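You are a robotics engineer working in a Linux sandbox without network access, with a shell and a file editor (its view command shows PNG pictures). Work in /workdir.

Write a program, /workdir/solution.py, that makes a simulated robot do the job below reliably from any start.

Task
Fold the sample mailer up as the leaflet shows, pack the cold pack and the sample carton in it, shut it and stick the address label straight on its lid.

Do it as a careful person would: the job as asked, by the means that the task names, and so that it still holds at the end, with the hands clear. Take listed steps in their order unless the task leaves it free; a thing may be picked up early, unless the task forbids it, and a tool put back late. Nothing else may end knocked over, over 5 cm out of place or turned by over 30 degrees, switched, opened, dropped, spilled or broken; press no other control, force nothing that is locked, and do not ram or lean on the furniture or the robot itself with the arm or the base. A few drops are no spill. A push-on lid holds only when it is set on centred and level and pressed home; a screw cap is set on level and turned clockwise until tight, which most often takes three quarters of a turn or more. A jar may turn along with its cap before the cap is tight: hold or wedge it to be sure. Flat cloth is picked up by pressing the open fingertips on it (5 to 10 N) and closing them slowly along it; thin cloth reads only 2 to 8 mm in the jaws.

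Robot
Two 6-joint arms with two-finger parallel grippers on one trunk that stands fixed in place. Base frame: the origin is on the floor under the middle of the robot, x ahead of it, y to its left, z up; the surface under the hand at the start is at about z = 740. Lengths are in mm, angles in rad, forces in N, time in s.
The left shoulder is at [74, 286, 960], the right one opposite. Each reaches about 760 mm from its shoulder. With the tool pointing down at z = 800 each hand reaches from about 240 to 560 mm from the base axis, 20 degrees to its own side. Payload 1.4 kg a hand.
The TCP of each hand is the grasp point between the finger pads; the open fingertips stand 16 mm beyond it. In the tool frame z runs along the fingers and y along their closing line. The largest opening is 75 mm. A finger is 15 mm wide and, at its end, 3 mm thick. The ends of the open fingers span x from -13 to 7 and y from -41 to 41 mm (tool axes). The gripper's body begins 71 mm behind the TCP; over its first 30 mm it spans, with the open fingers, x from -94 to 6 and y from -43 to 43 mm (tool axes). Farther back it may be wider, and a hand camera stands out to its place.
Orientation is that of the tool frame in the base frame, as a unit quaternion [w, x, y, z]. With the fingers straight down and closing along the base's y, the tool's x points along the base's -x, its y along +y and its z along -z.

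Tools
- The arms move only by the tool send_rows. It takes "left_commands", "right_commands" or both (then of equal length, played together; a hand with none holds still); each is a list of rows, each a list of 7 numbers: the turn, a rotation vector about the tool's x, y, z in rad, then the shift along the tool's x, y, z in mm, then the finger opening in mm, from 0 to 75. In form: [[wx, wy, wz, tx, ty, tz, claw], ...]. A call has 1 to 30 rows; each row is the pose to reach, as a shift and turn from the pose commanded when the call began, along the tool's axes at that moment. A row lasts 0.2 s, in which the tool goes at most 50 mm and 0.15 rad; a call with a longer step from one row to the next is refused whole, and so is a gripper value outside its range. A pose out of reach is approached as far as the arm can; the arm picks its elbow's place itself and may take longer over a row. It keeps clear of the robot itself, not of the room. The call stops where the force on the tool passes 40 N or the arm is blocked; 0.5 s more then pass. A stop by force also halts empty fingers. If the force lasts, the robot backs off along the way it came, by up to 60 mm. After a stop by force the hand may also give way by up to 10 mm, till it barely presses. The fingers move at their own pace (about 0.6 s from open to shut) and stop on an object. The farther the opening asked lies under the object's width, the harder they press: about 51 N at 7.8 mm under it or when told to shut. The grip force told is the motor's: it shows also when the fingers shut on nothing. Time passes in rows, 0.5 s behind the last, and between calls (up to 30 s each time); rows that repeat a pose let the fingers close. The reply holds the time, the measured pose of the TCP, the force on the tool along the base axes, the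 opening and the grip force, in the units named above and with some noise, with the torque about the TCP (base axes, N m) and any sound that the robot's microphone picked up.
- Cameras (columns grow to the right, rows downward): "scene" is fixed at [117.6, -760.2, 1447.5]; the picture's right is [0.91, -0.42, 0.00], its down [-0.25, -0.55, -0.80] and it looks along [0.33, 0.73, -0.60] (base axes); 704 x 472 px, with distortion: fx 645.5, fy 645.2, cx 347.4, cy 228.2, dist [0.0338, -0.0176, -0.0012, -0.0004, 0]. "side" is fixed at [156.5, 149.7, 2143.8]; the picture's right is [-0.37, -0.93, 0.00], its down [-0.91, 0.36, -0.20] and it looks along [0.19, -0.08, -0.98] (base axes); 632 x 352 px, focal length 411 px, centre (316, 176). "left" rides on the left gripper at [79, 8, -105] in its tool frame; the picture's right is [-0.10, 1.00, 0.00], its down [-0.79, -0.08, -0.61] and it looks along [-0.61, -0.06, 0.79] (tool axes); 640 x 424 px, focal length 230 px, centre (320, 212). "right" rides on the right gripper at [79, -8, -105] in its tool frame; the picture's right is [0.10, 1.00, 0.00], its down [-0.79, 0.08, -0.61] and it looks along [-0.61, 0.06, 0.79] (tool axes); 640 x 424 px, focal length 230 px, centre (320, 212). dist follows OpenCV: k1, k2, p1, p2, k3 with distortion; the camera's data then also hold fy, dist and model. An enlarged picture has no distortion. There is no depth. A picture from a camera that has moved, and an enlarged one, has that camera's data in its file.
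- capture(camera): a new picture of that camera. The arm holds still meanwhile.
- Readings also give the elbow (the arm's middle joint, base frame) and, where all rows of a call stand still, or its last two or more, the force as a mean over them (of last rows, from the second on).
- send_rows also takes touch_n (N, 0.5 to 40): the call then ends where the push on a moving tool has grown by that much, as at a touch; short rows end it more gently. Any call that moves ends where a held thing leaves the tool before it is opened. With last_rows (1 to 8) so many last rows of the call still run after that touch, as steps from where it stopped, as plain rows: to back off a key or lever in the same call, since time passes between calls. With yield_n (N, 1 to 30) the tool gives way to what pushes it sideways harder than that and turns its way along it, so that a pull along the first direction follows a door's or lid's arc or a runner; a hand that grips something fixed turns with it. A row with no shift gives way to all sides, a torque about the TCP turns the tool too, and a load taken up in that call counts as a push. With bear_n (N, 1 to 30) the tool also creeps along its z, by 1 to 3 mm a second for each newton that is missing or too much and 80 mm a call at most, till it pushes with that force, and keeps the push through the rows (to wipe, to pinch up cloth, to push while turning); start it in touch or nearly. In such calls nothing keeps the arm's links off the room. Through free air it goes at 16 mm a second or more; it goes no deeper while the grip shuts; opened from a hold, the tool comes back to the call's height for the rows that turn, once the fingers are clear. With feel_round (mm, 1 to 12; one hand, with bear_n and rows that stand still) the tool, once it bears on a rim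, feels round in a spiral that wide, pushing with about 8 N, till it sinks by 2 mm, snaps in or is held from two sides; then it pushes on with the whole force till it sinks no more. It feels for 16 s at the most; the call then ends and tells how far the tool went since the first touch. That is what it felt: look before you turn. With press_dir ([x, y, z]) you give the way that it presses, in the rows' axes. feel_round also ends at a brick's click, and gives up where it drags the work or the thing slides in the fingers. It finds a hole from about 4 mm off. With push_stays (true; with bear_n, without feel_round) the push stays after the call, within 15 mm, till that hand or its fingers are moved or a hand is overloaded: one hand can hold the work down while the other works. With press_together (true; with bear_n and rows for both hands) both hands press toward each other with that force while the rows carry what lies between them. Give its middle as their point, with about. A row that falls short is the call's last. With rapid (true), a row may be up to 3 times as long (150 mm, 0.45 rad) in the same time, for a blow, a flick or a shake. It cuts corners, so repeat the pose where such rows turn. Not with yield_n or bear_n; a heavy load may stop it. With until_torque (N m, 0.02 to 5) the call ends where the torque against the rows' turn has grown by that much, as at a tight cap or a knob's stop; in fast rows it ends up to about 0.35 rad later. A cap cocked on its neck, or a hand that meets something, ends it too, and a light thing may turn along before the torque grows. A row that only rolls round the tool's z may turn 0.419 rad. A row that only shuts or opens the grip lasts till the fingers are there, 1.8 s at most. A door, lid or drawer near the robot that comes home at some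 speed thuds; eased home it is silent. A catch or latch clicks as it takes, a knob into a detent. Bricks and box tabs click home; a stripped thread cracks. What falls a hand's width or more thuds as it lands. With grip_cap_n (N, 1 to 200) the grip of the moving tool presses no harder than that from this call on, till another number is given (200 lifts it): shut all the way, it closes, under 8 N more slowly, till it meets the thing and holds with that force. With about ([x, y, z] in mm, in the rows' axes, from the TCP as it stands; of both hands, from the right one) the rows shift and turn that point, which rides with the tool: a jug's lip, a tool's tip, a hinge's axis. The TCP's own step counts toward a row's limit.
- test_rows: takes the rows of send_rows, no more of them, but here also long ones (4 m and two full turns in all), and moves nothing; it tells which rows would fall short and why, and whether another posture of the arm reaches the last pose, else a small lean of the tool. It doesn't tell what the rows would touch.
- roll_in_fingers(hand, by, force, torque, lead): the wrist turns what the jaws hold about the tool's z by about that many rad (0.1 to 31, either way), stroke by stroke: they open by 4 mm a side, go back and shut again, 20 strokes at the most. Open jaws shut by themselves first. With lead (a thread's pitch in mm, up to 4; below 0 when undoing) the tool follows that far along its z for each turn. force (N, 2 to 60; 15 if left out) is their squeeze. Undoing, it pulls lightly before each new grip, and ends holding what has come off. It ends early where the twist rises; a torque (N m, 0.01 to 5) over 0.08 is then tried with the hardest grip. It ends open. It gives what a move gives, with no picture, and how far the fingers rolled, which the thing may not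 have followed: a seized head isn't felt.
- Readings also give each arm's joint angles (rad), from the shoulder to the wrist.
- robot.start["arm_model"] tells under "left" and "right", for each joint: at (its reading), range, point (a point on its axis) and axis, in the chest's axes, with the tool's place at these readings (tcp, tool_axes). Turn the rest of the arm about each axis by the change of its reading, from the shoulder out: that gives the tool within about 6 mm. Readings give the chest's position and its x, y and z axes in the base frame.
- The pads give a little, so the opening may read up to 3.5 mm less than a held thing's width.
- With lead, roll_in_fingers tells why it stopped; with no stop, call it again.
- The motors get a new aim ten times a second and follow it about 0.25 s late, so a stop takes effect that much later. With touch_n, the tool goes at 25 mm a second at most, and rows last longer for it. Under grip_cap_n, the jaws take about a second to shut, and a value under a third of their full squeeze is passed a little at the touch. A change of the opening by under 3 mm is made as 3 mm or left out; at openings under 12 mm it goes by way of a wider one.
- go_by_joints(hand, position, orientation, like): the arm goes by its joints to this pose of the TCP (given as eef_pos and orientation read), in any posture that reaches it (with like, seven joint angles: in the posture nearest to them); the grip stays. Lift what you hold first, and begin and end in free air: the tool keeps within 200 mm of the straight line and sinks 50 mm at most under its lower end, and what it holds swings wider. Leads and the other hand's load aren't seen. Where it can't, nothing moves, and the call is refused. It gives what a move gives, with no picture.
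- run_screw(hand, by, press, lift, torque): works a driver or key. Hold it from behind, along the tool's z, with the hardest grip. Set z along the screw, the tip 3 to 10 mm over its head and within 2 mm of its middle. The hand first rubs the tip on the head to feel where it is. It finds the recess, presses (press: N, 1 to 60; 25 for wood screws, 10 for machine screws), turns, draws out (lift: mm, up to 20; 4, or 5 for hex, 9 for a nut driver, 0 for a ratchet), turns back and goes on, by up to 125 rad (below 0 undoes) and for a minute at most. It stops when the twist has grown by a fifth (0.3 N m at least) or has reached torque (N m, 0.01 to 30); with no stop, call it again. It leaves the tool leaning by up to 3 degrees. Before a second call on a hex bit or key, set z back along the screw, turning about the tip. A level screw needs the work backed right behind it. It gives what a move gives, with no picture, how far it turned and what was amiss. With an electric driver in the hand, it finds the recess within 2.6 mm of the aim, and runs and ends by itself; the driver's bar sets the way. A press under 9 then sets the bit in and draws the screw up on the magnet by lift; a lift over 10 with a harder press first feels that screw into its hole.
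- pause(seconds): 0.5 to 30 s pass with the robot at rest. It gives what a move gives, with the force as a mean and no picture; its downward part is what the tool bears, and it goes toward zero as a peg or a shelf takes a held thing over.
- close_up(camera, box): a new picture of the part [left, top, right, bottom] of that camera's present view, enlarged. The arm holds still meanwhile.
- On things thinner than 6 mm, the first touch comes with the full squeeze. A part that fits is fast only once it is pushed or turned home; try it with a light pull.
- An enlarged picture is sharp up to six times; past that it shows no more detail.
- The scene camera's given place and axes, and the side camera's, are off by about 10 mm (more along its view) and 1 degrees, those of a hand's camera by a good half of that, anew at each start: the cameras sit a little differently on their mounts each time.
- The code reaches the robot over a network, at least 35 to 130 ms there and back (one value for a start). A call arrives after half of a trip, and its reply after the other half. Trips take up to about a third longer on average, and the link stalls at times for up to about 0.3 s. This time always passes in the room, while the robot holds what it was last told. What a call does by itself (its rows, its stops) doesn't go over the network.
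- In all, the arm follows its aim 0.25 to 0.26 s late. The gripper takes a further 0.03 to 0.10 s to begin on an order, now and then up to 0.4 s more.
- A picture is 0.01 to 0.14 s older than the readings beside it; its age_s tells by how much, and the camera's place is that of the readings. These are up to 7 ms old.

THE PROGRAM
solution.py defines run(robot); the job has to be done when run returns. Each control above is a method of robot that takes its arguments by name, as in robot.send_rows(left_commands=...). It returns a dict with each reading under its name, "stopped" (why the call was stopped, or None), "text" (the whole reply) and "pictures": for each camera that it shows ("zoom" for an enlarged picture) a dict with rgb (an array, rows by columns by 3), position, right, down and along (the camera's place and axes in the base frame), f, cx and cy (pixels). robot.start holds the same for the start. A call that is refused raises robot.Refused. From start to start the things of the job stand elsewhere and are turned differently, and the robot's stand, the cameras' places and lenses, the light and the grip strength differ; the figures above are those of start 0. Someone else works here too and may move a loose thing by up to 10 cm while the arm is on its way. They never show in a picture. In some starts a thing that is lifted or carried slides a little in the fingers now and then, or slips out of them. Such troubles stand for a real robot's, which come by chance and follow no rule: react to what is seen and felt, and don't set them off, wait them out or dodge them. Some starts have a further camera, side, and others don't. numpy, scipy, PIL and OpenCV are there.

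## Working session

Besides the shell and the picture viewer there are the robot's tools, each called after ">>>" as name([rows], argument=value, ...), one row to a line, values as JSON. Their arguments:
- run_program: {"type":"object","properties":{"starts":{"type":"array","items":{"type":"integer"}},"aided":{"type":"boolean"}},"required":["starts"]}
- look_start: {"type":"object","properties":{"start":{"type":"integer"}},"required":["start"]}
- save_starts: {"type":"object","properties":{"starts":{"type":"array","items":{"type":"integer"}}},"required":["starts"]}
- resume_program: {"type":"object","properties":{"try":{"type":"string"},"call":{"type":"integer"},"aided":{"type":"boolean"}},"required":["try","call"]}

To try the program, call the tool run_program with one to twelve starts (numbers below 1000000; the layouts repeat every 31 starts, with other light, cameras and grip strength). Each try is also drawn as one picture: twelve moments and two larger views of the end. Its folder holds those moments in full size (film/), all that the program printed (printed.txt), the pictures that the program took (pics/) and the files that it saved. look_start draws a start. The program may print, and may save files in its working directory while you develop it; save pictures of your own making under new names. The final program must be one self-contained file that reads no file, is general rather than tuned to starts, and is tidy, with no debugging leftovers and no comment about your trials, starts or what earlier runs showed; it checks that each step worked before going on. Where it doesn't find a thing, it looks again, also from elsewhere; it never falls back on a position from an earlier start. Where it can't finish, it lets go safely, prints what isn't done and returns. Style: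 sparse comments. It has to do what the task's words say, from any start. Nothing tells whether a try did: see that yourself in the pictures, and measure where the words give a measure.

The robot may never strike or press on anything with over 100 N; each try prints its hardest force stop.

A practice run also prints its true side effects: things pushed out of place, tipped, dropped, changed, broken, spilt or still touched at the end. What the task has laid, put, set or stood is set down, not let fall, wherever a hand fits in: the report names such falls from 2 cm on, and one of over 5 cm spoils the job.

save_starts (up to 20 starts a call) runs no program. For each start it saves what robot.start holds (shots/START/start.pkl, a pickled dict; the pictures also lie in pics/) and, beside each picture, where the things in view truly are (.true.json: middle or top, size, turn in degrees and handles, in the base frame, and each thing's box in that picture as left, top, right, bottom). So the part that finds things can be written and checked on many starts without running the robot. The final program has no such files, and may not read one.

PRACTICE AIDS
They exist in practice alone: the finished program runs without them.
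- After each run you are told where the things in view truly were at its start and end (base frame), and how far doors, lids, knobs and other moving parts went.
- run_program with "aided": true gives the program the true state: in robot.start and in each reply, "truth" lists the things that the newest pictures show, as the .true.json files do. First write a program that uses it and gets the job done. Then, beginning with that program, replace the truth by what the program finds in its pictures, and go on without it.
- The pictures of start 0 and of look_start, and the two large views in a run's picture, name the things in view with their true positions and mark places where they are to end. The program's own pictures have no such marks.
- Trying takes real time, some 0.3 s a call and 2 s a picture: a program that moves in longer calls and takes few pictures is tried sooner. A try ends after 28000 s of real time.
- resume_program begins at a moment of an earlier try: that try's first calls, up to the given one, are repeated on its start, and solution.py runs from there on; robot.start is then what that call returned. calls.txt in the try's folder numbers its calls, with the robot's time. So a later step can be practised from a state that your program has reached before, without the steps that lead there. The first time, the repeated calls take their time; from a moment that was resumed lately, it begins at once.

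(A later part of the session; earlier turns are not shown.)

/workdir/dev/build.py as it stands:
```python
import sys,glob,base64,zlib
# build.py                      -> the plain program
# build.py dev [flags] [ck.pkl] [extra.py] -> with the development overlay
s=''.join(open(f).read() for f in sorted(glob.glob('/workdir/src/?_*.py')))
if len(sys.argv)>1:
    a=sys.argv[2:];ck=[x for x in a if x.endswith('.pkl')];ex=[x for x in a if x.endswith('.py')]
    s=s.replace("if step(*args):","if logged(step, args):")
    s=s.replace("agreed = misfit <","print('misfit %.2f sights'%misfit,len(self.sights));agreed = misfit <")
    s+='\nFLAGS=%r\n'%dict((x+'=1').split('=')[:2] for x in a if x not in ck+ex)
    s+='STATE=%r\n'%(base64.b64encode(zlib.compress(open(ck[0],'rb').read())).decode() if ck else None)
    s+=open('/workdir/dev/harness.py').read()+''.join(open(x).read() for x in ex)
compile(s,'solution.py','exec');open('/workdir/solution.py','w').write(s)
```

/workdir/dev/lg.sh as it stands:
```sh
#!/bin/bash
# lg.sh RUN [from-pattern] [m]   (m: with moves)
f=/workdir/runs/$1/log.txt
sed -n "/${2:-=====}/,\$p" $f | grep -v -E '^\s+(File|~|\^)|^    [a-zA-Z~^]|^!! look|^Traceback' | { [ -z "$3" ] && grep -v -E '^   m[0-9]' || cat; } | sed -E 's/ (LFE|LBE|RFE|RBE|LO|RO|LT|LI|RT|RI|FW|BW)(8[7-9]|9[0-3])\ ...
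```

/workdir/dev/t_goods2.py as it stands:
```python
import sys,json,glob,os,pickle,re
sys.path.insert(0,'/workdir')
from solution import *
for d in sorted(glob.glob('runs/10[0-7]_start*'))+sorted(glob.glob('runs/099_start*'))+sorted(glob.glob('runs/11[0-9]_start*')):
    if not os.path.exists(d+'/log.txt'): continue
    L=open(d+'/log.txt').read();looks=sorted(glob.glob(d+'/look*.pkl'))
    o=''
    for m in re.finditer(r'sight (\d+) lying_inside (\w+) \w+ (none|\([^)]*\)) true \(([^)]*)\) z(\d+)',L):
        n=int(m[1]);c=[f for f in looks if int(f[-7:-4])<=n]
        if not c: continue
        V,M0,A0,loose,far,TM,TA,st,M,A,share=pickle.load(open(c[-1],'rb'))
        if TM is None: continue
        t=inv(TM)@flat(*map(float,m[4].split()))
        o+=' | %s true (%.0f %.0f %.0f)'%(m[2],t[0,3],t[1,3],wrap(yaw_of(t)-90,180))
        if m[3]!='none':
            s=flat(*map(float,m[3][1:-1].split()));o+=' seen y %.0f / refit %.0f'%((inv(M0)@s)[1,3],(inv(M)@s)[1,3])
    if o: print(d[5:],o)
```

```bash
cd /workdir && python dev/build.py; python dev/t_goods2.py | grep ^110; for s in 144 14 128; do echo "--- $s"; dev/lg.sh 110_start$s "stub lay" m | head -32; done
```

```text
110_start10  | cold true (34 -6 0) | sample true (-30 9 -0) seen y 9 / refit 7
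110_start128  | cold true (34 -6 0) seen y -6 / refit -6 | cold true (34 7 -0) seen y 6 / refit 4 | sample true (-30 8 -1) seen y 10 / refit 8
110_start132  | cold true (36 3 -1) seen y 3 / refit 1 | sample true (-29 -9 -0) seen y -6 / refit -7 | sample true (-27 4 -1) seen y 5 / refit 3
110_start135  | cold true (36 7 0) seen y 6 / refit 5 | sample true (-198 -17 20) | sample true (-33 -9 0) seen y -7 / refit -7 | sample true (-34 7 -1) seen y 10 / refit 7
110_start14  | cold true (36 -7 -1) | sample true (-30 8 -1) seen y 9 / refit 8
110_start144  | cold true (37 -5 -1) | sample true (-27 9 1) seen y 6 / refit 6
110_start15  | cold true (-272 198 53) | cold true (34 7 0) seen y 9 / refit 6 | sample true (-34 -9 -1)
110_start16  | cold true (34 -8 0) | sample true (-31 9 0) seen y 9 / refit 7
110_start19  | cold true (36 -8 -0) | sample true (-29 9 0) seen y 9 / refit 6
110_start21  | cold true (40 5 -0) seen y 5 / refit -5 | cold true (40 7 -1) seen y 6 / refit -3 | cold true (39 7 -1) seen y 6 / refit 6 | sample true (-34 -9 0)
110_start98  | cold true (35 -6 -1) seen y -5 / refit -5 | cold true (34 6 -0) seen y 6 / refit 4 | sample true (-29 7 -1) seen y 9 / refit 8
--- 144
!! stub lay 36.0
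 m557 lay_down l [35 -7 11] lag [2 1 -1] F [0 0 0] g54 dq [4 25 5 -22 7 13] 
 m558 leave l [35 -7 105] lag [-7 -8 -8] F [0 0 0] g59 dq [-6 -19 -15 38 9 -15] 
 m559 lying_inside l [9 -25 135] lag [-1 0 0] F [0 0 0] g75 dq [10 20 -24 20 -10 -17] 
 look 562 lies_still le sc si share 0.79 moved (2.1 -2.7 0.1) err (0.9 0.9 0.1) |
 m563 lying_inside l [9 -25 135] lag [0 -1 0] F [0 0 0] g75 dq [10 21 -23 17 19 18] 
 look 566 lying_inside le sc si share 0.78 moved (2.1 -2.6 0.0) err (0.9 0.9 0.1) |
 sight 567 lying_inside cold pack none true (375 73 8.2) z752 tilt 0
 m568 find l [-294 141 120] lag [2 -2 0] F [0 0 0] g60 dq [-4 28 -31 -10 10 12] 
 sight 569 find sample carton (507 432 8.3) true (512 432 -171.8) z749 tilt 0
 m570 pick l [-298 184 43] lag [-1 -2 -1] F [0 0 0] g75 dq [-8 -35 20 -27 -18 -16] 
 m571 settle 1 [-1.7 0.6 -0.8] [-0.7 -0.5 0.3]
 sight 572 pick sample carton (504 432 8.3) true (512 432 -171.8) z749 tilt 0
 m573 pick l [-298 184 4] lag [2 3 1] F [0 0 0] g75 dq [-5 30 15 -33 10 -13] 
 m576 settle 3 [3.6 -1. 0.8] [2.4 2.7 0.6]
 m577 pick l [-298 184 4] lag [-2 2 -1] F [0 0 0] g51 dq [7 -31 -14 12 4 7] 
 m578 pick l [-298 184 16] lag [1 5 3] F [0 0 0] g51 dq [-8 -36 -18 14 -17 -12] 
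 m579 bring_over l [-30 1 93] lag [-2 0 -2] F [0 0 0] g51 dq [-6 19 -19 -31 -12 -19] 
 look 582 lies_still le sc si share 0.81 moved (-0.5 0.0 0.1) err (0.5 0.8 0.3) |
 m584 pack l [-30 7 33] lag [2 3 3] F [0 0 0] g51 dq [-5 20 3 -22 -9 -11] 
 m586 settle 2 [3.7 -1.3 2.6] [0.9 1. 0.5]
 m587 lay_down l [-30 15 9] lag [-2 3 -1] F [0 0 0] g51 dq [-7 26 14 -32 -7 -11] 
 m588 leave l [-30 -7 103] lag [-4 -7 -5] F [0 0 0] g57 dq [12 -20 -16 31 22 13] 
 m589 lying_inside l [9 -25 135] lag [-1 0 -1] F [0 0 0] g75 dq [10 23 -20 14 -11 -19] 
 look 592 lies_still le sc si share 0.77 moved (1.1 6.1 -2.1) err (0.9 0.8 -0.0) |
 m593 lookout l [-101 -7 215] lag [1 -3 -2] F [0 0 0] g60 dq [-6 -17 13 -20 -25 -10] 
 look 596 lying_inside le sc si share 0.81 moved (-0.1 5.6 -2.0) err (-0.0 0.1 0.1) |
 m597 lying_inside l [9 -25 135] lag [3 3 0] F [0 0 0] g75 dq [10 17 -19 -3 18 10] 
 m598 lying_inside l [9 -25 135] lag [0 -2 0] F [0 0 0] g75 dq [11 -30 16 -22 13 -16] 
 look 601 lying_inside le sc si share 0.77 moved (1.6 0.6 -0.0) err (1.3 0.9 -0.0) |
 sight 602 lying_inside sample carton (384 138 -172.9) true (386 138 -171.8) z752 tilt 0
CK 7 call 602 pics 209
--- 14
!! stub lay 36.0
 m529 lay_down l [35 -7 11] lag [0 -1 -1] F [0 0 0] g54 dq [8 23 9 -22 10 18] 
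 m530 leave l [35 -7 105] lag [-5 -5 -6] F [0 0 0] g59 dq [-8 -15 -23 41 -20 -16] 
 m531 lying_inside l [9 -25 135] lag [-4 -3 1] F [0 0 0] g75 dq [-3 19 -18 -11 -12 -20] 
 look 534 lies_still le sc si share 0.76 moved (0.9 -1.6 -0.6) err (0.3 0.6 -0.1) | RT70 RI109 | off RT+20 RI-19
 m535 lying_inside l [9 -25 135] lag [1 -1 1] F [0 0 0] g75 dq [12 -34 15 11 19 -8] 
 look 538 lying_inside le sc si share 0.75 moved (0.6 -1.4 -0.6) err (-0.1 0.8 -0.1) | RT70 RI109 | off RT+20 RI-19
 sight 539 lying_inside cold pack none true (375 63 7.8) z752 tilt 0
 m540 find l [-344 -57 120] lag [3 -5 1] F [0 0 0] g60 dq [-9 6 19 -14 5 9] 
 sight 541 find sample carton (291 442 88.5) true (292 439 88.8) z749 tilt 0
 m542 pick l [-354 -34 44] lag [0 -2 -1] F [0 0 0] g75 dq [8 -19 14 -20 17 19] 
 m545 settle 3 [-1.8 -0.5 -0.8] [-2. 0.8 -0.5]
 sight 546 pick sample carton (291 443 88.5) true (292 439 88.8) z749 tilt 0
 m547 pick l [-354 -34 4] lag [0 0 -1] F [0 0 0] g75 dq [-8 17 7 -20 13 14] 
 m549 settle 2 [-0.4 0.3 -1.3] [0.1 0.2 -0.8]
 m550 pick l [-354 -34 4] lag [0 -1 0] F [0 0 0] g51 dq [-10 24 4 -18 11 15] 
 m551 pick l [-354 -34 16] lag [2 -4 -3] F [0 0 0] g51 dq [-8 -24 -7 12 9 12] 
 m552 bring_over l [-30 1 93] lag [-1 1 0] F [0 0 0] g51 dq [-9 18 -25 -19 -16 -18] 
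 look 555 lies_still le sc si share 0.77 moved (0.2 0.5 -0.1) err (0.2 1.2 -0.3) | RT70 | off RT+20
 m557 pack l [-30 7 33] lag [-2 1 2] F [0 0 0] g51 dq [8 11 20 -30 -8 12] 
 m559 settle 2 [1.1 1.8 1.6] [0. 0.5 -1. ]
 m560 lay_down l [-30 15 9] lag [-1 3 0] F [0 0 0] g51 dq [-7 24 10 -22 -7 -11] 
 m561 leave l [-30 -7 103] lag [-3 -4 -4] F [0 0 0] g57 dq [8 -13 -26 34 19 18] 
 m562 lying_inside l [9 -25 135] lag [-1 0 -2] F [0 0 0] g75 dq [10 19 -16 11 -14 -23] 
 look 565 lies_still le sc si share 0.75 moved (-0.5 1.3 -1.1) err (0.3 0.4 -0.1) | RT70 RI108 | off RT+20 RI-18
 m566 lying_inside l [9 -25 135] lag [-1 -2 -1] F [0 0 0] g75 dq [9 16 22 -25 17 -15] 
 look 569 lying_inside le sc si share 0.71 moved (-0.3 1.2 -1.2) err (0.4 0.3 -0.3) | RT70 RI108 | off RT+20 RI-18
 sight 570 lying_inside sample carton (382 130 -172.7) true (382 131 6.8) z752 tilt 0
CK 7 call 570 pics 192
===== 7 folding the lid's flaps
> fold_flaps 570
 m571 hold_lid r [-151 58 154] lag [0 -2 2] F [0 0 0] g40 dq [2 21 -25 -7 -27 -14] 
--- 128
!! stub lay 36.0
 m577 lay_down l [35 -7 11] lag [4 0 1] F [0 0 0] g54 dq [6 23 10 -27 5 14] 
 m578 leave l [35 -7 105] lag [-7 -7 -8] F [0 0 0] g59 dq [-4 -23 -9 27 10 -11] 
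 m579 lying_inside l [9 -25 135] lag [2 0 -1] F [0 0 0] g75 dq [-6 25 -25 12 -12 -21] 
 look 582 lies_still le sc si share 0.74 moved (1.5 0.1 -0.1) err (0.0 0.2 0.3) |
 m583 lying_inside l [9 -25 135] lag [-2 0 -1] F [0 0 0] g75 dq [7 24 -20 -17 -10 -13] 
 look 586 lying_inside le sc si share 0.75 moved (1.1 -0.0 -0.1) err (-0.4 0.1 0.3) |
 sight 587 lying_inside cold pack (386 44 -168.2) true (386 43 11.6) z752 tilt 0
> set_back 587 cold pack
 m588 set_back l [32 -3 94] lag [-3 -3 -3] F [0 0 0] g64 dq [-8 17 20 -23 14 16] 
 look 591 lies_still le sc si share 0.76 moved (-0.2 0.6 0.0) err (-0.6 0.7 0.3) |
 m592 set_back l [32 -3 40] lag [0 -1 -1] F [0 0 0] g64 dq [-7 21 12 -23 12 13] 
 m594 settle 2 [-1. -0.3 -1.5] [-0.4 0.5 0. ]
 m595 set_back l [32 -3 9] lag [-1 0 -3] F [0 0 0] g64 dq [8 30 11 -24 -9 6] 
 m596 set_back l [32 -3 9] lag [0 0 -2] F [0 0 0] g55 dq [6 28 9 -20 -15 8] 
 m597 lay_down l [32 15 10] lag [2 4 0] F [0 0 0] g55 dq [-8 29 4 -26 -10 -8] 
 m598 leave l [32 -15 104] lag [-4 -5 -4] F [0 0 0] g59 dq [13 -22 -14 24 21 16] 
 m599 lying_inside l [9 -25 135] lag [-1 2 0] F [0 0 0] g75 dq [-12 24 -25 17 -12 -22] 
 look 602 lies_still le sc si share 0.72 moved (-0.8 2.7 -0.8) err (-0.6 -0.4 0.1) |
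 m603 lying_inside l [9 -25 135] lag [-1 2 0] F [0 0 0] g75 dq [-12 25 -26 15 -12 -17] 
 look 606 lying_inside le sc si share 0.73 moved (-0.6 2.7 -0.8) err (-0.4 -0.4 0.2) |
 sight 607 lying_inside cold pack (398 49 -169.0) true (402 47 10.6) z752 tilt 0
 m608 find l [-299 136 120] lag [2 -3 0] F [0 0 0] g60 dq [-5 19 -13 -19 12 18] 
 sight 609 find sample carton (505 406 14.7) true (506 405 14.6) z749 tilt 0
 m610 pick l [-298 180 43] lag [0 0 2] F [0 0 0] g75 dq [9 -35 20 -28 14 11] 
 m613 settle 3 [-0.1 0.3 1.8] [-0.1 0.7 0.5]
 sight 614 pick sample carton (506 407 14.7) true (506 405 14.6) z749 tilt 0
 m615 pick l [-298 180 4] lag [0 1 1] F [0 0 0] g75 dq [7 28 9 -19 12 10] 
 m615 settle 0 [0.6 0.5 0.5] [0.6 0.5 0.5]
 m616 pick l [-298 180 4] lag [-1 0 1] F [0 0 0] g51 dq [5 28 4 -6 12 8] 
 m617 pick l [-298 180 16] lag [0 0 -1] F [0 0 0] g51 dq [-5 -29 -23 18 12 -9] 
 m618 bring_over l [-30 1 93] lag [0 2 1] F [0 0 0] g51 dq [-7 18 -22 -23 -6 -15] 
```

```bash
cd /workdir && ls src dev && wc -l src/*.py && cat src/j_pack.py
```

```text
dev:
beam.py
bot0.py
build.py
cal16.pkl
calfit.py
calfit2.py
chk.py
common.py
dry.py
e1.py
e10.py
e11.py
e12.py
e13.py
e14.py
e15.py
e16.py
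e17.py
e18.py
e19.py
e2.py
e20.py
e21.py
e22.py
e23.py
e24.py
e25.py
e26.py
e27.py
e28.py
e29.py
e3.py
e30.py
e31.py
e32.py
e33.py
e34.py
e35.py
e36.py
e37.py
e38.py
e39.py
e4.py
e40.py
e41.py
e5.py
e6.py
e7.py
e8.py
e9.py
ed.py
fr.py
harness.py
harness_old.py
kin.py
kin0.py
labl.sh
lay.py
ld.py
lg.sh
lib0.py
lk.py
mont.py
opt.py
outline.py
pc.py
pinch.py
rect.py
rooms.py
t_bw.py
t_choose.py
t_find.py
t_fit.py
t_foot.py
t_fr.py
t_goods.py
t_goods2.py
t_items.py
t_lab.py
t_lay.py
t_limit.py
t_map.py
t_over.py
t_pose.py
t_press.py
t_push.py
t_rect.py
t_seat.py
t_self.py
t_sight.py
t_sites.py
t_tab.py
t_things.py
t_way.py
tri.py
vis0.py
x1.py
x2.py
x3.py

src:
a_geom.py
b_arm.py
c_vis.py
d_cal.py
e_box.py
e_fit.py
f_room.py
f_way.py
g_bench.py
h_setup.py
i_fold.py
j_pack.py
k_shut.py
l_label.py
m_run.py
   218 src/a_geom.py
   213 src/b_arm.py
   271 src/c_vis.py
   109 src/d_cal.py
    73 src/e_box.py
   164 src/e_fit.py
   142 src/f_room.py
    90 src/f_way.py
   293 src/g_bench.py
   260 src/h_setup.py
   395 src/i_fold.py
   162 src/j_pack.py
   137 src/k_shut.py
   267 src/l_label.py
    43 src/m_run.py
  2837 total


# ---------------------------------------------------------------- packing

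def sight_near(b, camera, name, near):
    view = b.rig.zoom(camera, tf(near, 1.9 * corners_of(name)))
    return view and sighting(view, name, near)


def holds(b, name):
    return abs(b.gap("left") - THINGS[name][2] + 1) < 5


def pick(b, name):
    """Takes a thing by its long sides; tells whether that has worked."""
    find(b, name)
    easy, T = grasp(b.things[name], b.solids("left", name))
    if easy < 0:
        slide(b, name, free_spot(b, name))
        return False
    b.travel("left", raised(T @ GRIP, 40), 75)
    b.rig.settle("left")
    seen = sight_near(b, "left", name, T)
    if seen is None or np.linalg.norm((seen - T)[:3, 3]) > 13 or abs(wrap(yaw_of(seen) - yaw_of(T), 180)) > 6:
        return False
    b.rig.follow("left", [to(T @ GRIP, 8, hold=1)], free=True)
    b.rig.settle("left")
    b.rig.follow("left", [to(claw=0, hold=7)], grip_cap_n=8)
    if holds(b, name):
        b.rig.follow("left", [to(raised(T @ GRIP, 12), 6)], free=True)
        del b.room.blocks[name]
        return True
    b.rig.follow("left", [to(claw=75, hold=3), to(raised(T @ GRIP, 50), 12)])
    return False


def berth(name, packed):
    """Where in the mailer a thing is to lie: along its depth, beside what is in it or else on top of that."""
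    _, length, width, height = THINGS[name]
    for x in (36, -30, -42, 42):
        place = flat(x, 2, 90, CARD + height)
        if Block(place, (length / 2, width / 2), 0).beside(packed).min(initial=99) > 6:
            return place
    return flat(np.clip(packed[:, 0].mean(), -30, 30), 2, 90, packed[:, 2].max() + height)


def laying(place, y=0, z=0):
    """The hand's pose with a thing over its place in the mailer, leaning clear of the side wall."""
    x = place[0, 3]
    lean = ry(-np.sign(x) * max(0, abs(x) - 22) * 0.8)
    return shift(0, y, z) @ about((x - 26 * np.sign(x), 0, place[2, 3] - 9), lean) @ place @ GRIP


def reach_inside(b):
    for x in (36, -30):
        for z in (0, 90):
            b.travel("left", b.M @ laying(flat(x, 2, 90, 12), 0, z), 60)


def lying_inside(b, name, place):
    """Points round the thing's top, in the mailer's frame, if it lies in there; else None."""
    b.approach("left", 75, tool((9, -25, 135), 0), to())
    b.look([])
    plane = b.M @ shift(0, 0, place[2, 3])
    view = b.rig.zoom("left", tf(plane, 1.9 * corners_of(name)))
    seen = sighting(view, name, plane)
    if seen is None:
        grid = table_grid(-76, 77, -54, 55, 2, 25).reshape(-1, 3)
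        patch = grid[sample(view.mask(THINGS[name][0]), view.project(tf(b.M, grid))) > 0.5]
        return patch if len(patch) > 200 else None
    rim = tf(inv(b.M) @ seen, edge_points([corners_of(name)[1::2]])[0])
    if abs(rim[:, 0]).max() < 85 and abs(rim[:, 1]).max() < 66:
        return rim
    b.things[name] = seen
    return None


def put_down(b):
    """Lowers what the left hand holds until it meets something, and lets go of it."""
    T = b.rig.arms["left"].goal
    b.rig.follow("left", [to(raised(T, TABLE + 3 - T[2, 3]), 5, hold=2)], touch_n=12)
    b.rig.follow("left", [to(claw=75, hold=3), to(raised(b.rig.tip("left"), 50), 12)], grip_cap_n=200)


def slid_back(b, name):
    """How far the thing in the hand sticks out toward the camera, beyond where it was taken."""
    colour, length, _, height = THINGS[name]
    view, grid = b.rig.look("left"), table_grid(-length / 2 - 28, -length / 2 - 3, -12, 12, 1, -height)
    shown = sample(view.mask(colour), view.project(tf(b.rig.tip("left") @ inv(GRIP), grid))).mean(0) > 0.6
    return 3 + len(shown) - shown.argmax() if shown.any() else 0


def bring_over(b, name, place):
    """Carries the thing in the hand to over its place; tells whether it and the mailer are both there."""
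    load = tf(inv(GRIP), corners_of(name))
    for last in (False, False, True):
        there = b.carry("left", b.M @ laying(place, -4, 96 - place[2, 3]), load)
        if not holds(b, name):
            return False
        if there and (last or b.lies_still()):
            return True
        b.look(["right"])
        if b.off_site(45):
            return False
    return False


def lay_down(b, place, y):
    """Takes the thing in the hand along the floor up to the back wall, out of the tuck flap's way, and sets it down."""
    b.do("left", [to(laying(place, y, 6), 4), to(laying(place, y + 8, 6), 2, hold=1), to(laying(place, y + 8), 3),
                  to(force=-3 * UP, hold=1), to()])


def leave(b, name, place):
    opening = to(claw=THINGS[name][2] + 5, hold=3)
    b.do("left", [opening, to(raised(b.goal("left"), 34), 8), to(laying(place, -12, 94), 20)], grip_cap_n=200)


def set_back(b, name, place):
    """Takes hold of a thing that lies too near the front wall, and lays it down again."""
    b.approach("left", THINGS[name][2] + 10, laying(place, 0, 96 - place[2, 3]), to(laying(place, 0, 30), 8))
    b.rig.settle("left")
    b.do("left", [to(laying(place, 0, -1), 4, hold=1)])
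    b.do("left", [to(claw=0, hold=7)], grip_cap_n=8)
    if holds(b, name):
        lay_down(b, place, 4 - place[1, 3])
    leave(b, name, place)


def pack(b, name, packed):
    """Lays a thing in the mailer; gives the points round its top."""
    place = berth(name, packed)
    for _ in range(6):
        fetch(b, 35)
        if not pick(b, name):
            continue
        taken = b.rig.arms["left"].goal
        if bring_over(b, name, place):
            y = 2 + slid_back(b, name)
            if b.do("left", [to(laying(place, y, 90 - place[2, 3]), 8), to(laying(place, y, 24), 8)], free=True):
                b.rig.settle("left", 1.5)
                lay_down(b, place, y)
            leave(b, name, place)
        elif holds(b, name):
            b.carry("left", taken, tf(inv(GRIP), corners_of(name)))
            put_down(b)
            continue
        rim = lying_inside(b, name, place)
        for _ in range(2):
            if rim is not None and rim[:, 1].min() < -52 and np.ptp(rim[:, 0]) < 66:
                with contextlib.suppress(Miss):
                    set_back(b, name, flat(*rim.mean(0)[:2], 90, place[2, 3]))
                rim = lying_inside(b, name, place)
        if rim is not None:
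            return rim
    raise Trouble(f"the {name} could not be packed")


def pack_goods(b):
    packed = np.zeros((0, 3))
    for name in GOODS:
        packed = np.vstack([packed, pack(b, name, packed)])
```

```bash
cd /workdir && cat src/i_fold.py
```

```text
# ---------------------------------------------------------------- folding

LIFTED = "left back ear"
BLANK_HOLD = tool((-40, 80, CARD), 42, 31)
FLOOR_HOLD = tool((-58, -25, CARD), 20, 40, -30)


def ear_grip(front=0.0, back=0.0):
    """The left hand's grip on the back ear, with the creases before it at these angles."""
    angles = {LIFTED: np.interp(front, (20, 60), (32, 21)), "back": back}
    return hinged(-59, front) @ frame(LIFTED, angles) @ tool((-99, 92, CARD / 2), -5, 90, 90)


def lift_ear(b):
    """Walks the ear up by its edge, so that a finger fits under it."""
    def edge(angle, out, up=0):
        return raised(tool(spot(LIFTED, {LIFTED: angle}, -140.4 - out, 84, 0), 0, 8, 90), up)

    def inward(angle):
        return 6 * frame(LIFTED, {LIFTED: angle})[:3, 0]

    down = -2.5 * UP
    b.approach("left", 0, edge(0, 16, 50), to(edge(0, 16, 15), 20), to(edge(0, 16, -1), 5), to(force=down))
    b.do("left", [to(edge(0, 2, -1), 4, down + (2.5, 0, 0)), to(force=down + (4.5, 0, 0)), to(force=inward(0) + down / 2, hold=1),
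                  to(force=inward(0)), *[to(edge(k, 2), 3, inward(k)) for k in (9, 18, 27, 36, 45)],
                  to(edge(45, 8), 8), to(edge(45, 22), 10), to(edge(22, 28, 20), 20)], braced=True)
    b.bent(LIFTED, 24)


@insisting("the back ear could not be gripped", 4)
def take_ear(b, hand="left"):
    if b.angles[LIFTED] < 12:
        if not b.held():
            b.hold("right", BLANK_HOLD, 18)
        lift_ear(b)
        b.look([hand], LIFTED)
    grip = ear_grip()
    wide = shift(*12 * grip[:3, 1] * np.sign(grip[2, 1])) @ grip
    b.approach("left", 34, shift(-62, 0, 25) @ wide, to(shift(-58, 0, 0) @ wide, 10), to(wide, 8))
    b.do("left", [to(grip, 4, claw=0, hold=3)])
    if b.pinches("left"):
        b.angles[LIFTED] = 32
        b.lift_off("right")
        return True
    b.let_go("left", 34, 60)
    b.look(["left"], LIFTED)
    return False


@insisting("the front wall does not stay up")
def crease_front(b):
    """Holds the front wall down and swings the rest of the blank up about its crease."""
    def lifted(k):
        return ear_grip(front=k), rx(k), (b.moment("front", k) + 40 * np.cos(np.radians(k))) / 151 * UP

    if not b.pinches("left"):
        b.let_go("left", 34, 60)
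        take_ear(b)
    b.hold("right", tool((-20, -88, CARD), 30, 32, -30), 12)
    b.sweep("left", [[lifted(k) for k in ks] for ks in ((10, 20, 30), (40, 50, 60), (70, 78))], 12)
    b.bent("front", 78)
    b.do("left", [to(ear_grip(front=k), 15) for k in (68, 58, 48, 38)])
    held = b.goal("right")
    b.do("right", b.eased("right") + [to(hinged(-59, -15) @ backed(held, 20), 8), to(raised(backed(held, 60), 30), 20)])
    b.do("left", [to(ear_grip(front=k), 12) for k in (28, 18, 8, 0)])
    b.look(["right"], "front")
    return b.angles["front"] > 22


@insisting("the back wall does not lift")
def lever_back(b):
    """Levers the back wall up by its ear, so that a finger fits under it."""
    def levered(k):
        return ear_grip(back=k), rx(k), 0.8 * b.moment("back", k) / 34 * UP

    if not b.pinches("left"):
        take_ear(b)
    b.hold("right", FLOOR_HOLD, 18)
    b.sweep("left", [[levered(15), levered(30)], [levered(44)]], 3)
    b.bent("back", 44)
    rest = ear_grip(back=b.angles["back"])
    b.do("left", [to(rest, 4), to(claw=24, hold=2), to(backed(rest, 50), 10)], braced=True)
    b.angles[LIFTED] = 17
    b.look(["left"], "back", LIFTED)
    return b.angles["back"] > 10


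def back_push(b, angle, drag=None):
    """The stage of a sweep that has the back wall at this angle."""
    y, slope = np.interp(angle, (55, 114), (122, 118)), np.interp(angle, (35, 48, 90, 114, 158), (24, 19, 19, 25, 37))
    drag = np.interp(angle, (45, 80, 124, 140, 158), (0, 0.3, 0.35, 0.3, 0.15)) if drag is None else drag
    force = (b.moment("back", angle) + 35 * np.cos(np.radians(angle)) + 56 * max(0, angle - 135)) / (y - 59)
    return against("back" if y < 122 else "lid", {"back": angle}, -66, y, 5, 90 - slope, 90), rx(angle), force * vec(0, -drag, 1)


def behind_back(b, angle):
    return shift(0, 15, 0) @ back_push(b, angle - 4)[0]


def aside(T, distance, height=0):
    """The pushing finger drawn out to the side, with the hand swung round toward the front."""
    return shift(-distance, 0, height) @ about(T[:3, 3], rz(distance / 5)) @ T


def release_back(b, angle):
    """Lets the back wall spring back from this angle."""
    b.bent("back", angle + 2)
    clear = behind_back(b, b.angles["back"] - 6)
    easing = [back_push(b, k, 0.2) for k in np.arange(angle - 13, b.angles["back"], -14)]
    b.do("left", [to(T, 10, R @ push) for T, R, push in easing]
         + [to(clear, 8), to(aside(clear, 110), 20), to(aside(clear, 130, 60), 30)], braced=True)
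    b.lift_off("right", 70)
    b.look(HANDS, "back", "lid", "left back ear", "right back ear")


@insisting("the back wall does not come up")
def raise_back(b):
    """Slips a finger under the back wall and bends that over until the lid nears the holding hand."""
    def under(x, z):
        return tool((x, 122, z), 5, 63, 90)

    if not b.rig.arms["right"].force.any():
        b.hold("right", FLOOR_HOLD, 18)
    mouth = under(-115, 4)
    b.approach("left", 0, aside(mouth, 60, 26), to(aside(mouth, 35), 10), to(mouth, 8))
    b.do("left", [to(under(-85, 4), 6, (1, 0, 0.3)), to(under(-64, 7), 5, (1.5, 0, 1))])
    b.sweep("left", [[back_push(b, k) for k in ks] for ks in ((35,), (45, 55), (68, 80), (92, 104), (114,), (114,))])
    release_back(b, 114)
    return b.angles["back"] > 42


@insisting("the back wall does not stay up")
def crease_back(b):
    """Bends the back wall on and keeps it there until it takes a set, with the mailer held beside the lid's way."""
    fetch(b, 18)
    rest = min(75, b.angles["back"])
    start = behind_back(b, rest)
    b.hold("right", tool((-184, 0, CARD), 45, 18, 45), 25)
    b.approach("left", 0, aside(start, 110), to(start, 12))
    strokes = (rest + 5, (rest + 90) / 2, 85), (100, 112), (124, 134), (142, 147), (151,), (151,)
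    b.sweep("left", [[back_push(b, k) for k in ks] for ks in strokes])
    b.rig.wait(30)
    b.bent("back", 168)
    release_back(b, 151)
    return b.angles["back"] > 78


def front_grip(angle, slant=0.0):
    """The grip on the front wall at this angle, or the hand astride it while it leans out farther by the slant."""
    height = min(33, 62 * np.cos(np.radians(slant)) - 20)
    out = 62 * np.sin(np.radians(slant)) + height * np.tan(np.radians(slant))
    return hinged(-59, 90 - angle) @ tool((-42, -59 - out / 2, height), 0, 36)


@insisting("the front wall could not be gripped")
def take_front(b, hand):
    """Grips the front wall, stands it upright and holds the mailer down by it."""
    angle = max(84, b.angles["front"])
    slant = min(60, angle - b.angles["front"])
    around = front_grip(angle, slant)
    b.approach(hand, 38 + slant / 4, backed(around, 70), to(backed(around, 35), 15), to(around, 8))
    righting = [to(front_grip(angle, k), 4, claw=5 + k / 2, hold=1) for k in np.arange(slant, 15, -11)]
    if b.do(hand, righting + [to(front_grip(angle), 4, -4 * UP, claw=0, hold=4)]) and b.pinches(hand):
        b.do(hand, [to(front_grip(90.5), 4, -6 * UP, hold=2)])
        b.angles["front"] = 90
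        return True
    b.let_go(hand, 38)
    b.look([hand], "front")
    return False


def pull_to_site(b):
    def room_for(hand):
        return min(ease(hand, [M @ for_hand(hand, front_grip(86))], b.room.solids() + mailer_solids(M, b.angles), hull(38, 72))
                   for M in (b.M, b.sites[b.stage]))

    front, hand = b.angles["front"], best((room_for(hand) + 0.1 * SIDE[hand], hand) for hand in HANDS)[1]
    take_front(b, hand)
    b.shove(hand, 6)
    b.do(hand, [to(front_grip(max(80, front)), 4, -3 * UP)])
    b.let_go(hand, 38)
    b.angles["front"] = front
    b.look(HANDS, "front")


def fetch(b, within):
    """Brings an open mailer that no hand holds to its site, if it lies farther off than this."""
    if not b.fetching and b.angles["lid"] < 45 and b.off_site(within):
        b.fetching = True
        try:
            push_to_site(b) if b.angles["front"] < 15 else pull_to_site(b)
        finally:
            b.fetching = False


def raise_walls(b):
    b.hold("right", BLANK_HOLD, 18)
    b.look(["left"])
    lift_ear(b)
    take_ear(b)
    b.move_on("left", take_ear, 0)
    crease_front(b)
    lever_back(b)
    raise_back(b)
    b.next_stage()
    crease_back(b)
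    take_front(b, "left")
    b.look(["right"], "front")


@insisting("an ear does not stay in")
def fold_ear(b, hand, wall):
    """Presses an ear flat against its wall, twice, so that it springs back to a right angle."""
    ear, model = f"{hand} {wall} ear", f"left {wall} ear"
    end = 172 if wall == "back" else 166

    def pushed(k, share=1.0):
        angles = {**b.angles, model: k}
        if wall == "back":
            y, attitude = np.interp(k, (90, 140), (72, 66)), (np.interp(k, (0, 90, 165), (0, 30, 45)), 55, 75)
        else:
            y, attitude = -76, (np.interp(k, (0, 90, 165), (-10, 15, 6)), 45, 85)
        push = share * b.moment(ear, k) / 42 * vec(0.2, 0, 1)
        return against(model, angles, -127, y, *attitude), frame(model, angles)[:3, :3], push

    start = pushed(np.clip(b.angles[ear] - 18, -30, -22))[0]
    start[2, 3] = max(start[2, 3], 6)
    b.approach(hand, 0, raised(backed(start, 60), 30), to(backed(start, 40), 20), to(start, 10))
    strokes = (0, 20, 40), (60, 80, 100), (120, 140), (155, end), (end, 145, 130, 145, 160, end), (end,)
    b.sweep(hand, [[pushed(k) for k in ks] for ks in strokes], 8)
    back = [pushed(*stage) for stage in ((145, 0.4), (120, 0.2), (95, 0), (70, 0))]
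    b.do(hand, [to(T, 12, R @ push) for T, R, push in back] + [to(raised(backed(back[-1][0], 50), 30), 20)], braced=True)
    b.bent(ear, end - 4)
    if wall == "back":
        b.angles["back"] = min(b.angles["back"], 70)
    b.look([hand], ear)
    return b.angles[ear] > 78


def stand_back(b, hand):
    """Draws the back wall upright again by its ear, which turns in a light grip."""
    def grip(angle):
        return tool(spot(LIFTED, {"back": angle, LIFTED: 90}, -122, 76), 0, 0, 90, 40)

    start = grip(b.angles["back"])
    b.approach(hand, 32, backed(start, 95), to(backed(start, 45), 15), to(start, 7, hold=1))
    b.do(hand, [to(claw=0, hold=8)], grip_cap_n=8)
    if b.pinches(hand):
        pulls = (77, 3.7, 0), (84, 5, 0), (91, 6, 2), (93, 9, 15)
        b.do(hand, [to(grip(k), 3, rx(k) @ vec(0, -0.9, 0.4) * force, hold=hold)
                    for k, force, hold in pulls if k > b.angles["back"]], braced=True)
        b.angles["back"] = 86
    b.let_go(hand, 32, 95)
    b.look([hand], f"{hand} back ear")


def fold_ears(b):
    """Each hand folds the ears on its side while the other one holds the front wall."""
    for hand in ("right", "left"):
        b.move_on(other(hand), take_front)
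        for wall in ("back", "front"):
            fold_ear(b, hand, wall)
        if hand == "right":
            take_front(b, "right")
            b.let_go("left", 38)
            b.look(["left"])


def wall_grip(z, gap=9.4, tilt=0):
    """The hand astride a side wall, its outer finger on the outer face."""
    return tool((gap / 2 - 89.8, -12, z), 0, tilt, 90, 19)


@insisting("a side wall could not be gripped")
def take_wall(b, hand):
    b.approach(hand, 30, backed(wall_grip(18), 80), to(wall_grip(18), 8))
    if b.do(hand, [to(claw=0, hold=4), to(force=-10 * UP, hold=1)]) and b.pinches(hand):
        return True
    b.let_go(hand)
    b.look([hand])
    return False


def seat_tabs(b, hand):
    """Draws the inner wall down in a light grip until its tabs click into the floor."""
    for grip, push in ((7, 14), (7, 14), (10, 19), (12, 22)):
        b.do(hand, [to(claw=0, hold=7)], grip_cap_n=grip)
        b.do(hand, [to(wall_grip(12), 2, -0.85 * push * UP, hold=1), to(wall_grip(6), 2, -push * UP, hold=2)])
        if "click" in b.rig.heard:
            break
        b.do(hand, [to(force=-3 * UP), to(claw=17, hold=3), to(wall_grip(22), 4, hold=1)], grip_cap_n=200)
        b.do(hand, [to(claw=0, hold=5)])
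    b.do(hand, [to(force=-10 * UP, claw=0, hold=4)], grip_cap_n=200)
    return "click" in b.rig.heard


def press_top(b, hand, T):
    """Presses a side wall's tabs home from above."""
    b.hold(hand, T, 25)
    b.lift_off(hand)


def get_under(b, hand):
    """Slips the shut fingers under a flat side wall, while the other hand tips the mailer."""
    holder, under = other(hand), tool((-195, -12, 6), 0, 46, 90, 19)
    held = b.goal(holder)
    b.travel(hand, b.place(hand, shift(-40, 0, 45) @ under), 0)
    b.do(holder, [to(force=-4 * UP), to(about((-88, 0, 0), ry(-8)) @ held, 5, hold=1)])
    b.do(hand, [to(shift(-38, 0, 0) @ under, 12), to(under, 8)], free=True)
    b.do(holder, [to(held, 5), to(force=-12 * UP, hold=1)])
    b.angles[hand + " outer"] = 6
    b.look([], hand + " outer")


def right_again(b, hand):
    """Stands up a side wall that has sprung half open, with one finger outside it and the other over the inner wall."""
    def astride(angle, gap, tilt, out=0):
        T = tool(spot("left outer", {"left outer": angle}, -126, -12, -out), 0, tilt, 90, 19)
        return shift(*gap / 2 * T[:3, 1] * np.sign(T[0, 1])) @ T

    start = astride(b.angles[hand + " outer"], 75, 52, 12)
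    b.approach(hand, 75, backed(start, 70), to(start, 10))
    stages = (65, 75, 50), (88, 68, 46), (90, 56, 42), (90, 44, 36)
    b.do(hand, [to(astride(k, gap, tilt), 5, (k / 25, 0, 0), gap) for k, gap, tilt in stages], braced=True)


@insisting("a side wall does not lock")
def roll_side(b, hand):
    """Raises the outer wall, rolls the inner one in over the ears and keeps hold of both."""
    outer, top, inner = (f"{hand} {part}" for part in ("outer", "top", "inner"))

    def pushed(up, over, tilt, gap=0, s=25, pull=0.0):
        angles = {"left outer": up, "left top": over / 2, "left inner": over / 2}
        place = ("left inner", angles, -158.1 - s, -12)
        T = against(*place, 0, tilt, 90, 19) if up + over < 190 else tool(spot(*place, 0), 0, tilt, 90, 19)
        raising = b.moment(outer, up) / (s + 3 + 63 * np.cos(np.radians(over))) if over < 30 else 0
        force = max(b.moment(top, over / 2) / (s + 3), raising)
        return shift(*-gap / 2 * T[:3, 1] * np.sign(T[0, 1])) @ T, frame("left inner", angles)[:3, :3], force * vec(-pull, 0, 1)

    if b.angles[outer] < 25:
        for _ in range(4):
            if b.angles["back"] < (83 if hand == "left" else 76):
                with contextlib.suppress(Miss):
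                    stand_back(b, hand)
        get_under(b, hand)
        b.sweep(hand, [[pushed(20, 3, 46, s=40), pushed(35, 6, 45, s=40), pushed(50, 14, 45, s=30)],
                       [pushed(65, 24, 44), pushed(80, 40, 40)]], 8)
        T, R, push = pushed(80, 40, 40, 44)
        b.do(hand, [to(between(b.goal(hand), T, i / 4), 8, R @ push, claw=11 * i) for i in (1, 2, 3, 4)])
        b.sweep(hand, [[pushed(88, 62, 34, 44, pull=0.2), pushed(90, 90, 26, 44, pull=0.3)]], 7)
    else:
        right_again(b, hand)
    b.sweep(hand, [[pushed(90, 110, 20, 44, 28, 0.2), pushed(90, 128, 14, 44, 32)]], 7)
    b.do(hand, [to(wall_grip(28, 44, 6), 4, -3 * UP), to(wall_grip(18, 44), 4, -2 * UP, hold=1)])
    b.rig.heard = ""
    for _ in range(3):
        closing = [to(wall_grip(18, gap), 3, claw=gap) for gap in (36, 28, 20) if gap < b.gap(hand)]
        if b.do(hand, closing + [to(wall_grip(18), 3, claw=0, hold=4)]):
            break
    b.angles.update(dict.fromkeys((outer, top, inner, f"{hand} front ear", f"{hand} back ear"), 90))
    if not seat_tabs(b, hand):
        b.let_go(hand, 44, 100)
        b.look([hand], outer, inner, "back")
        if b.angles[outer] < 80:
            b.angles.update({top: 30, inner: 30})
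            b.look([hand], outer, top, inner)
            return False
        with contextlib.suppress(Trouble):
            press_top(b, hand, wall_grip(67, 13.6))
        take_wall(b, hand)
    b.angles.update(dict.fromkeys((outer, inner, "front", "back"), 90))
    return True


def roll_sides(b):
    roll_side(b, "left")
    b.let_go("right", 38)
    b.look(["right"], "right front ear", "right back ear")
    b.move_on("left", take_wall)
    roll_side(b, "right")
    b.let_go("right")
    b.move_on("left", take_wall)
    b.let_go("left")
    b.look(HANDS, "lid")
    for hand in HANDS:
        press_top(b, hand, tool((-82.5, -2, 67), 0, 0, 0, 12))
        b.lookout(hand)
    walls = "front", "back", "left outer", "right outer"
    b.look(HANDS, "lid", *walls)
    if min(b.angles[wall] for wall in walls) < 80:
        raise Trouble("the walls have sprung open")
    b.angles.update(dict.fromkeys(walls, 90))
    b.look([], "lid")
```

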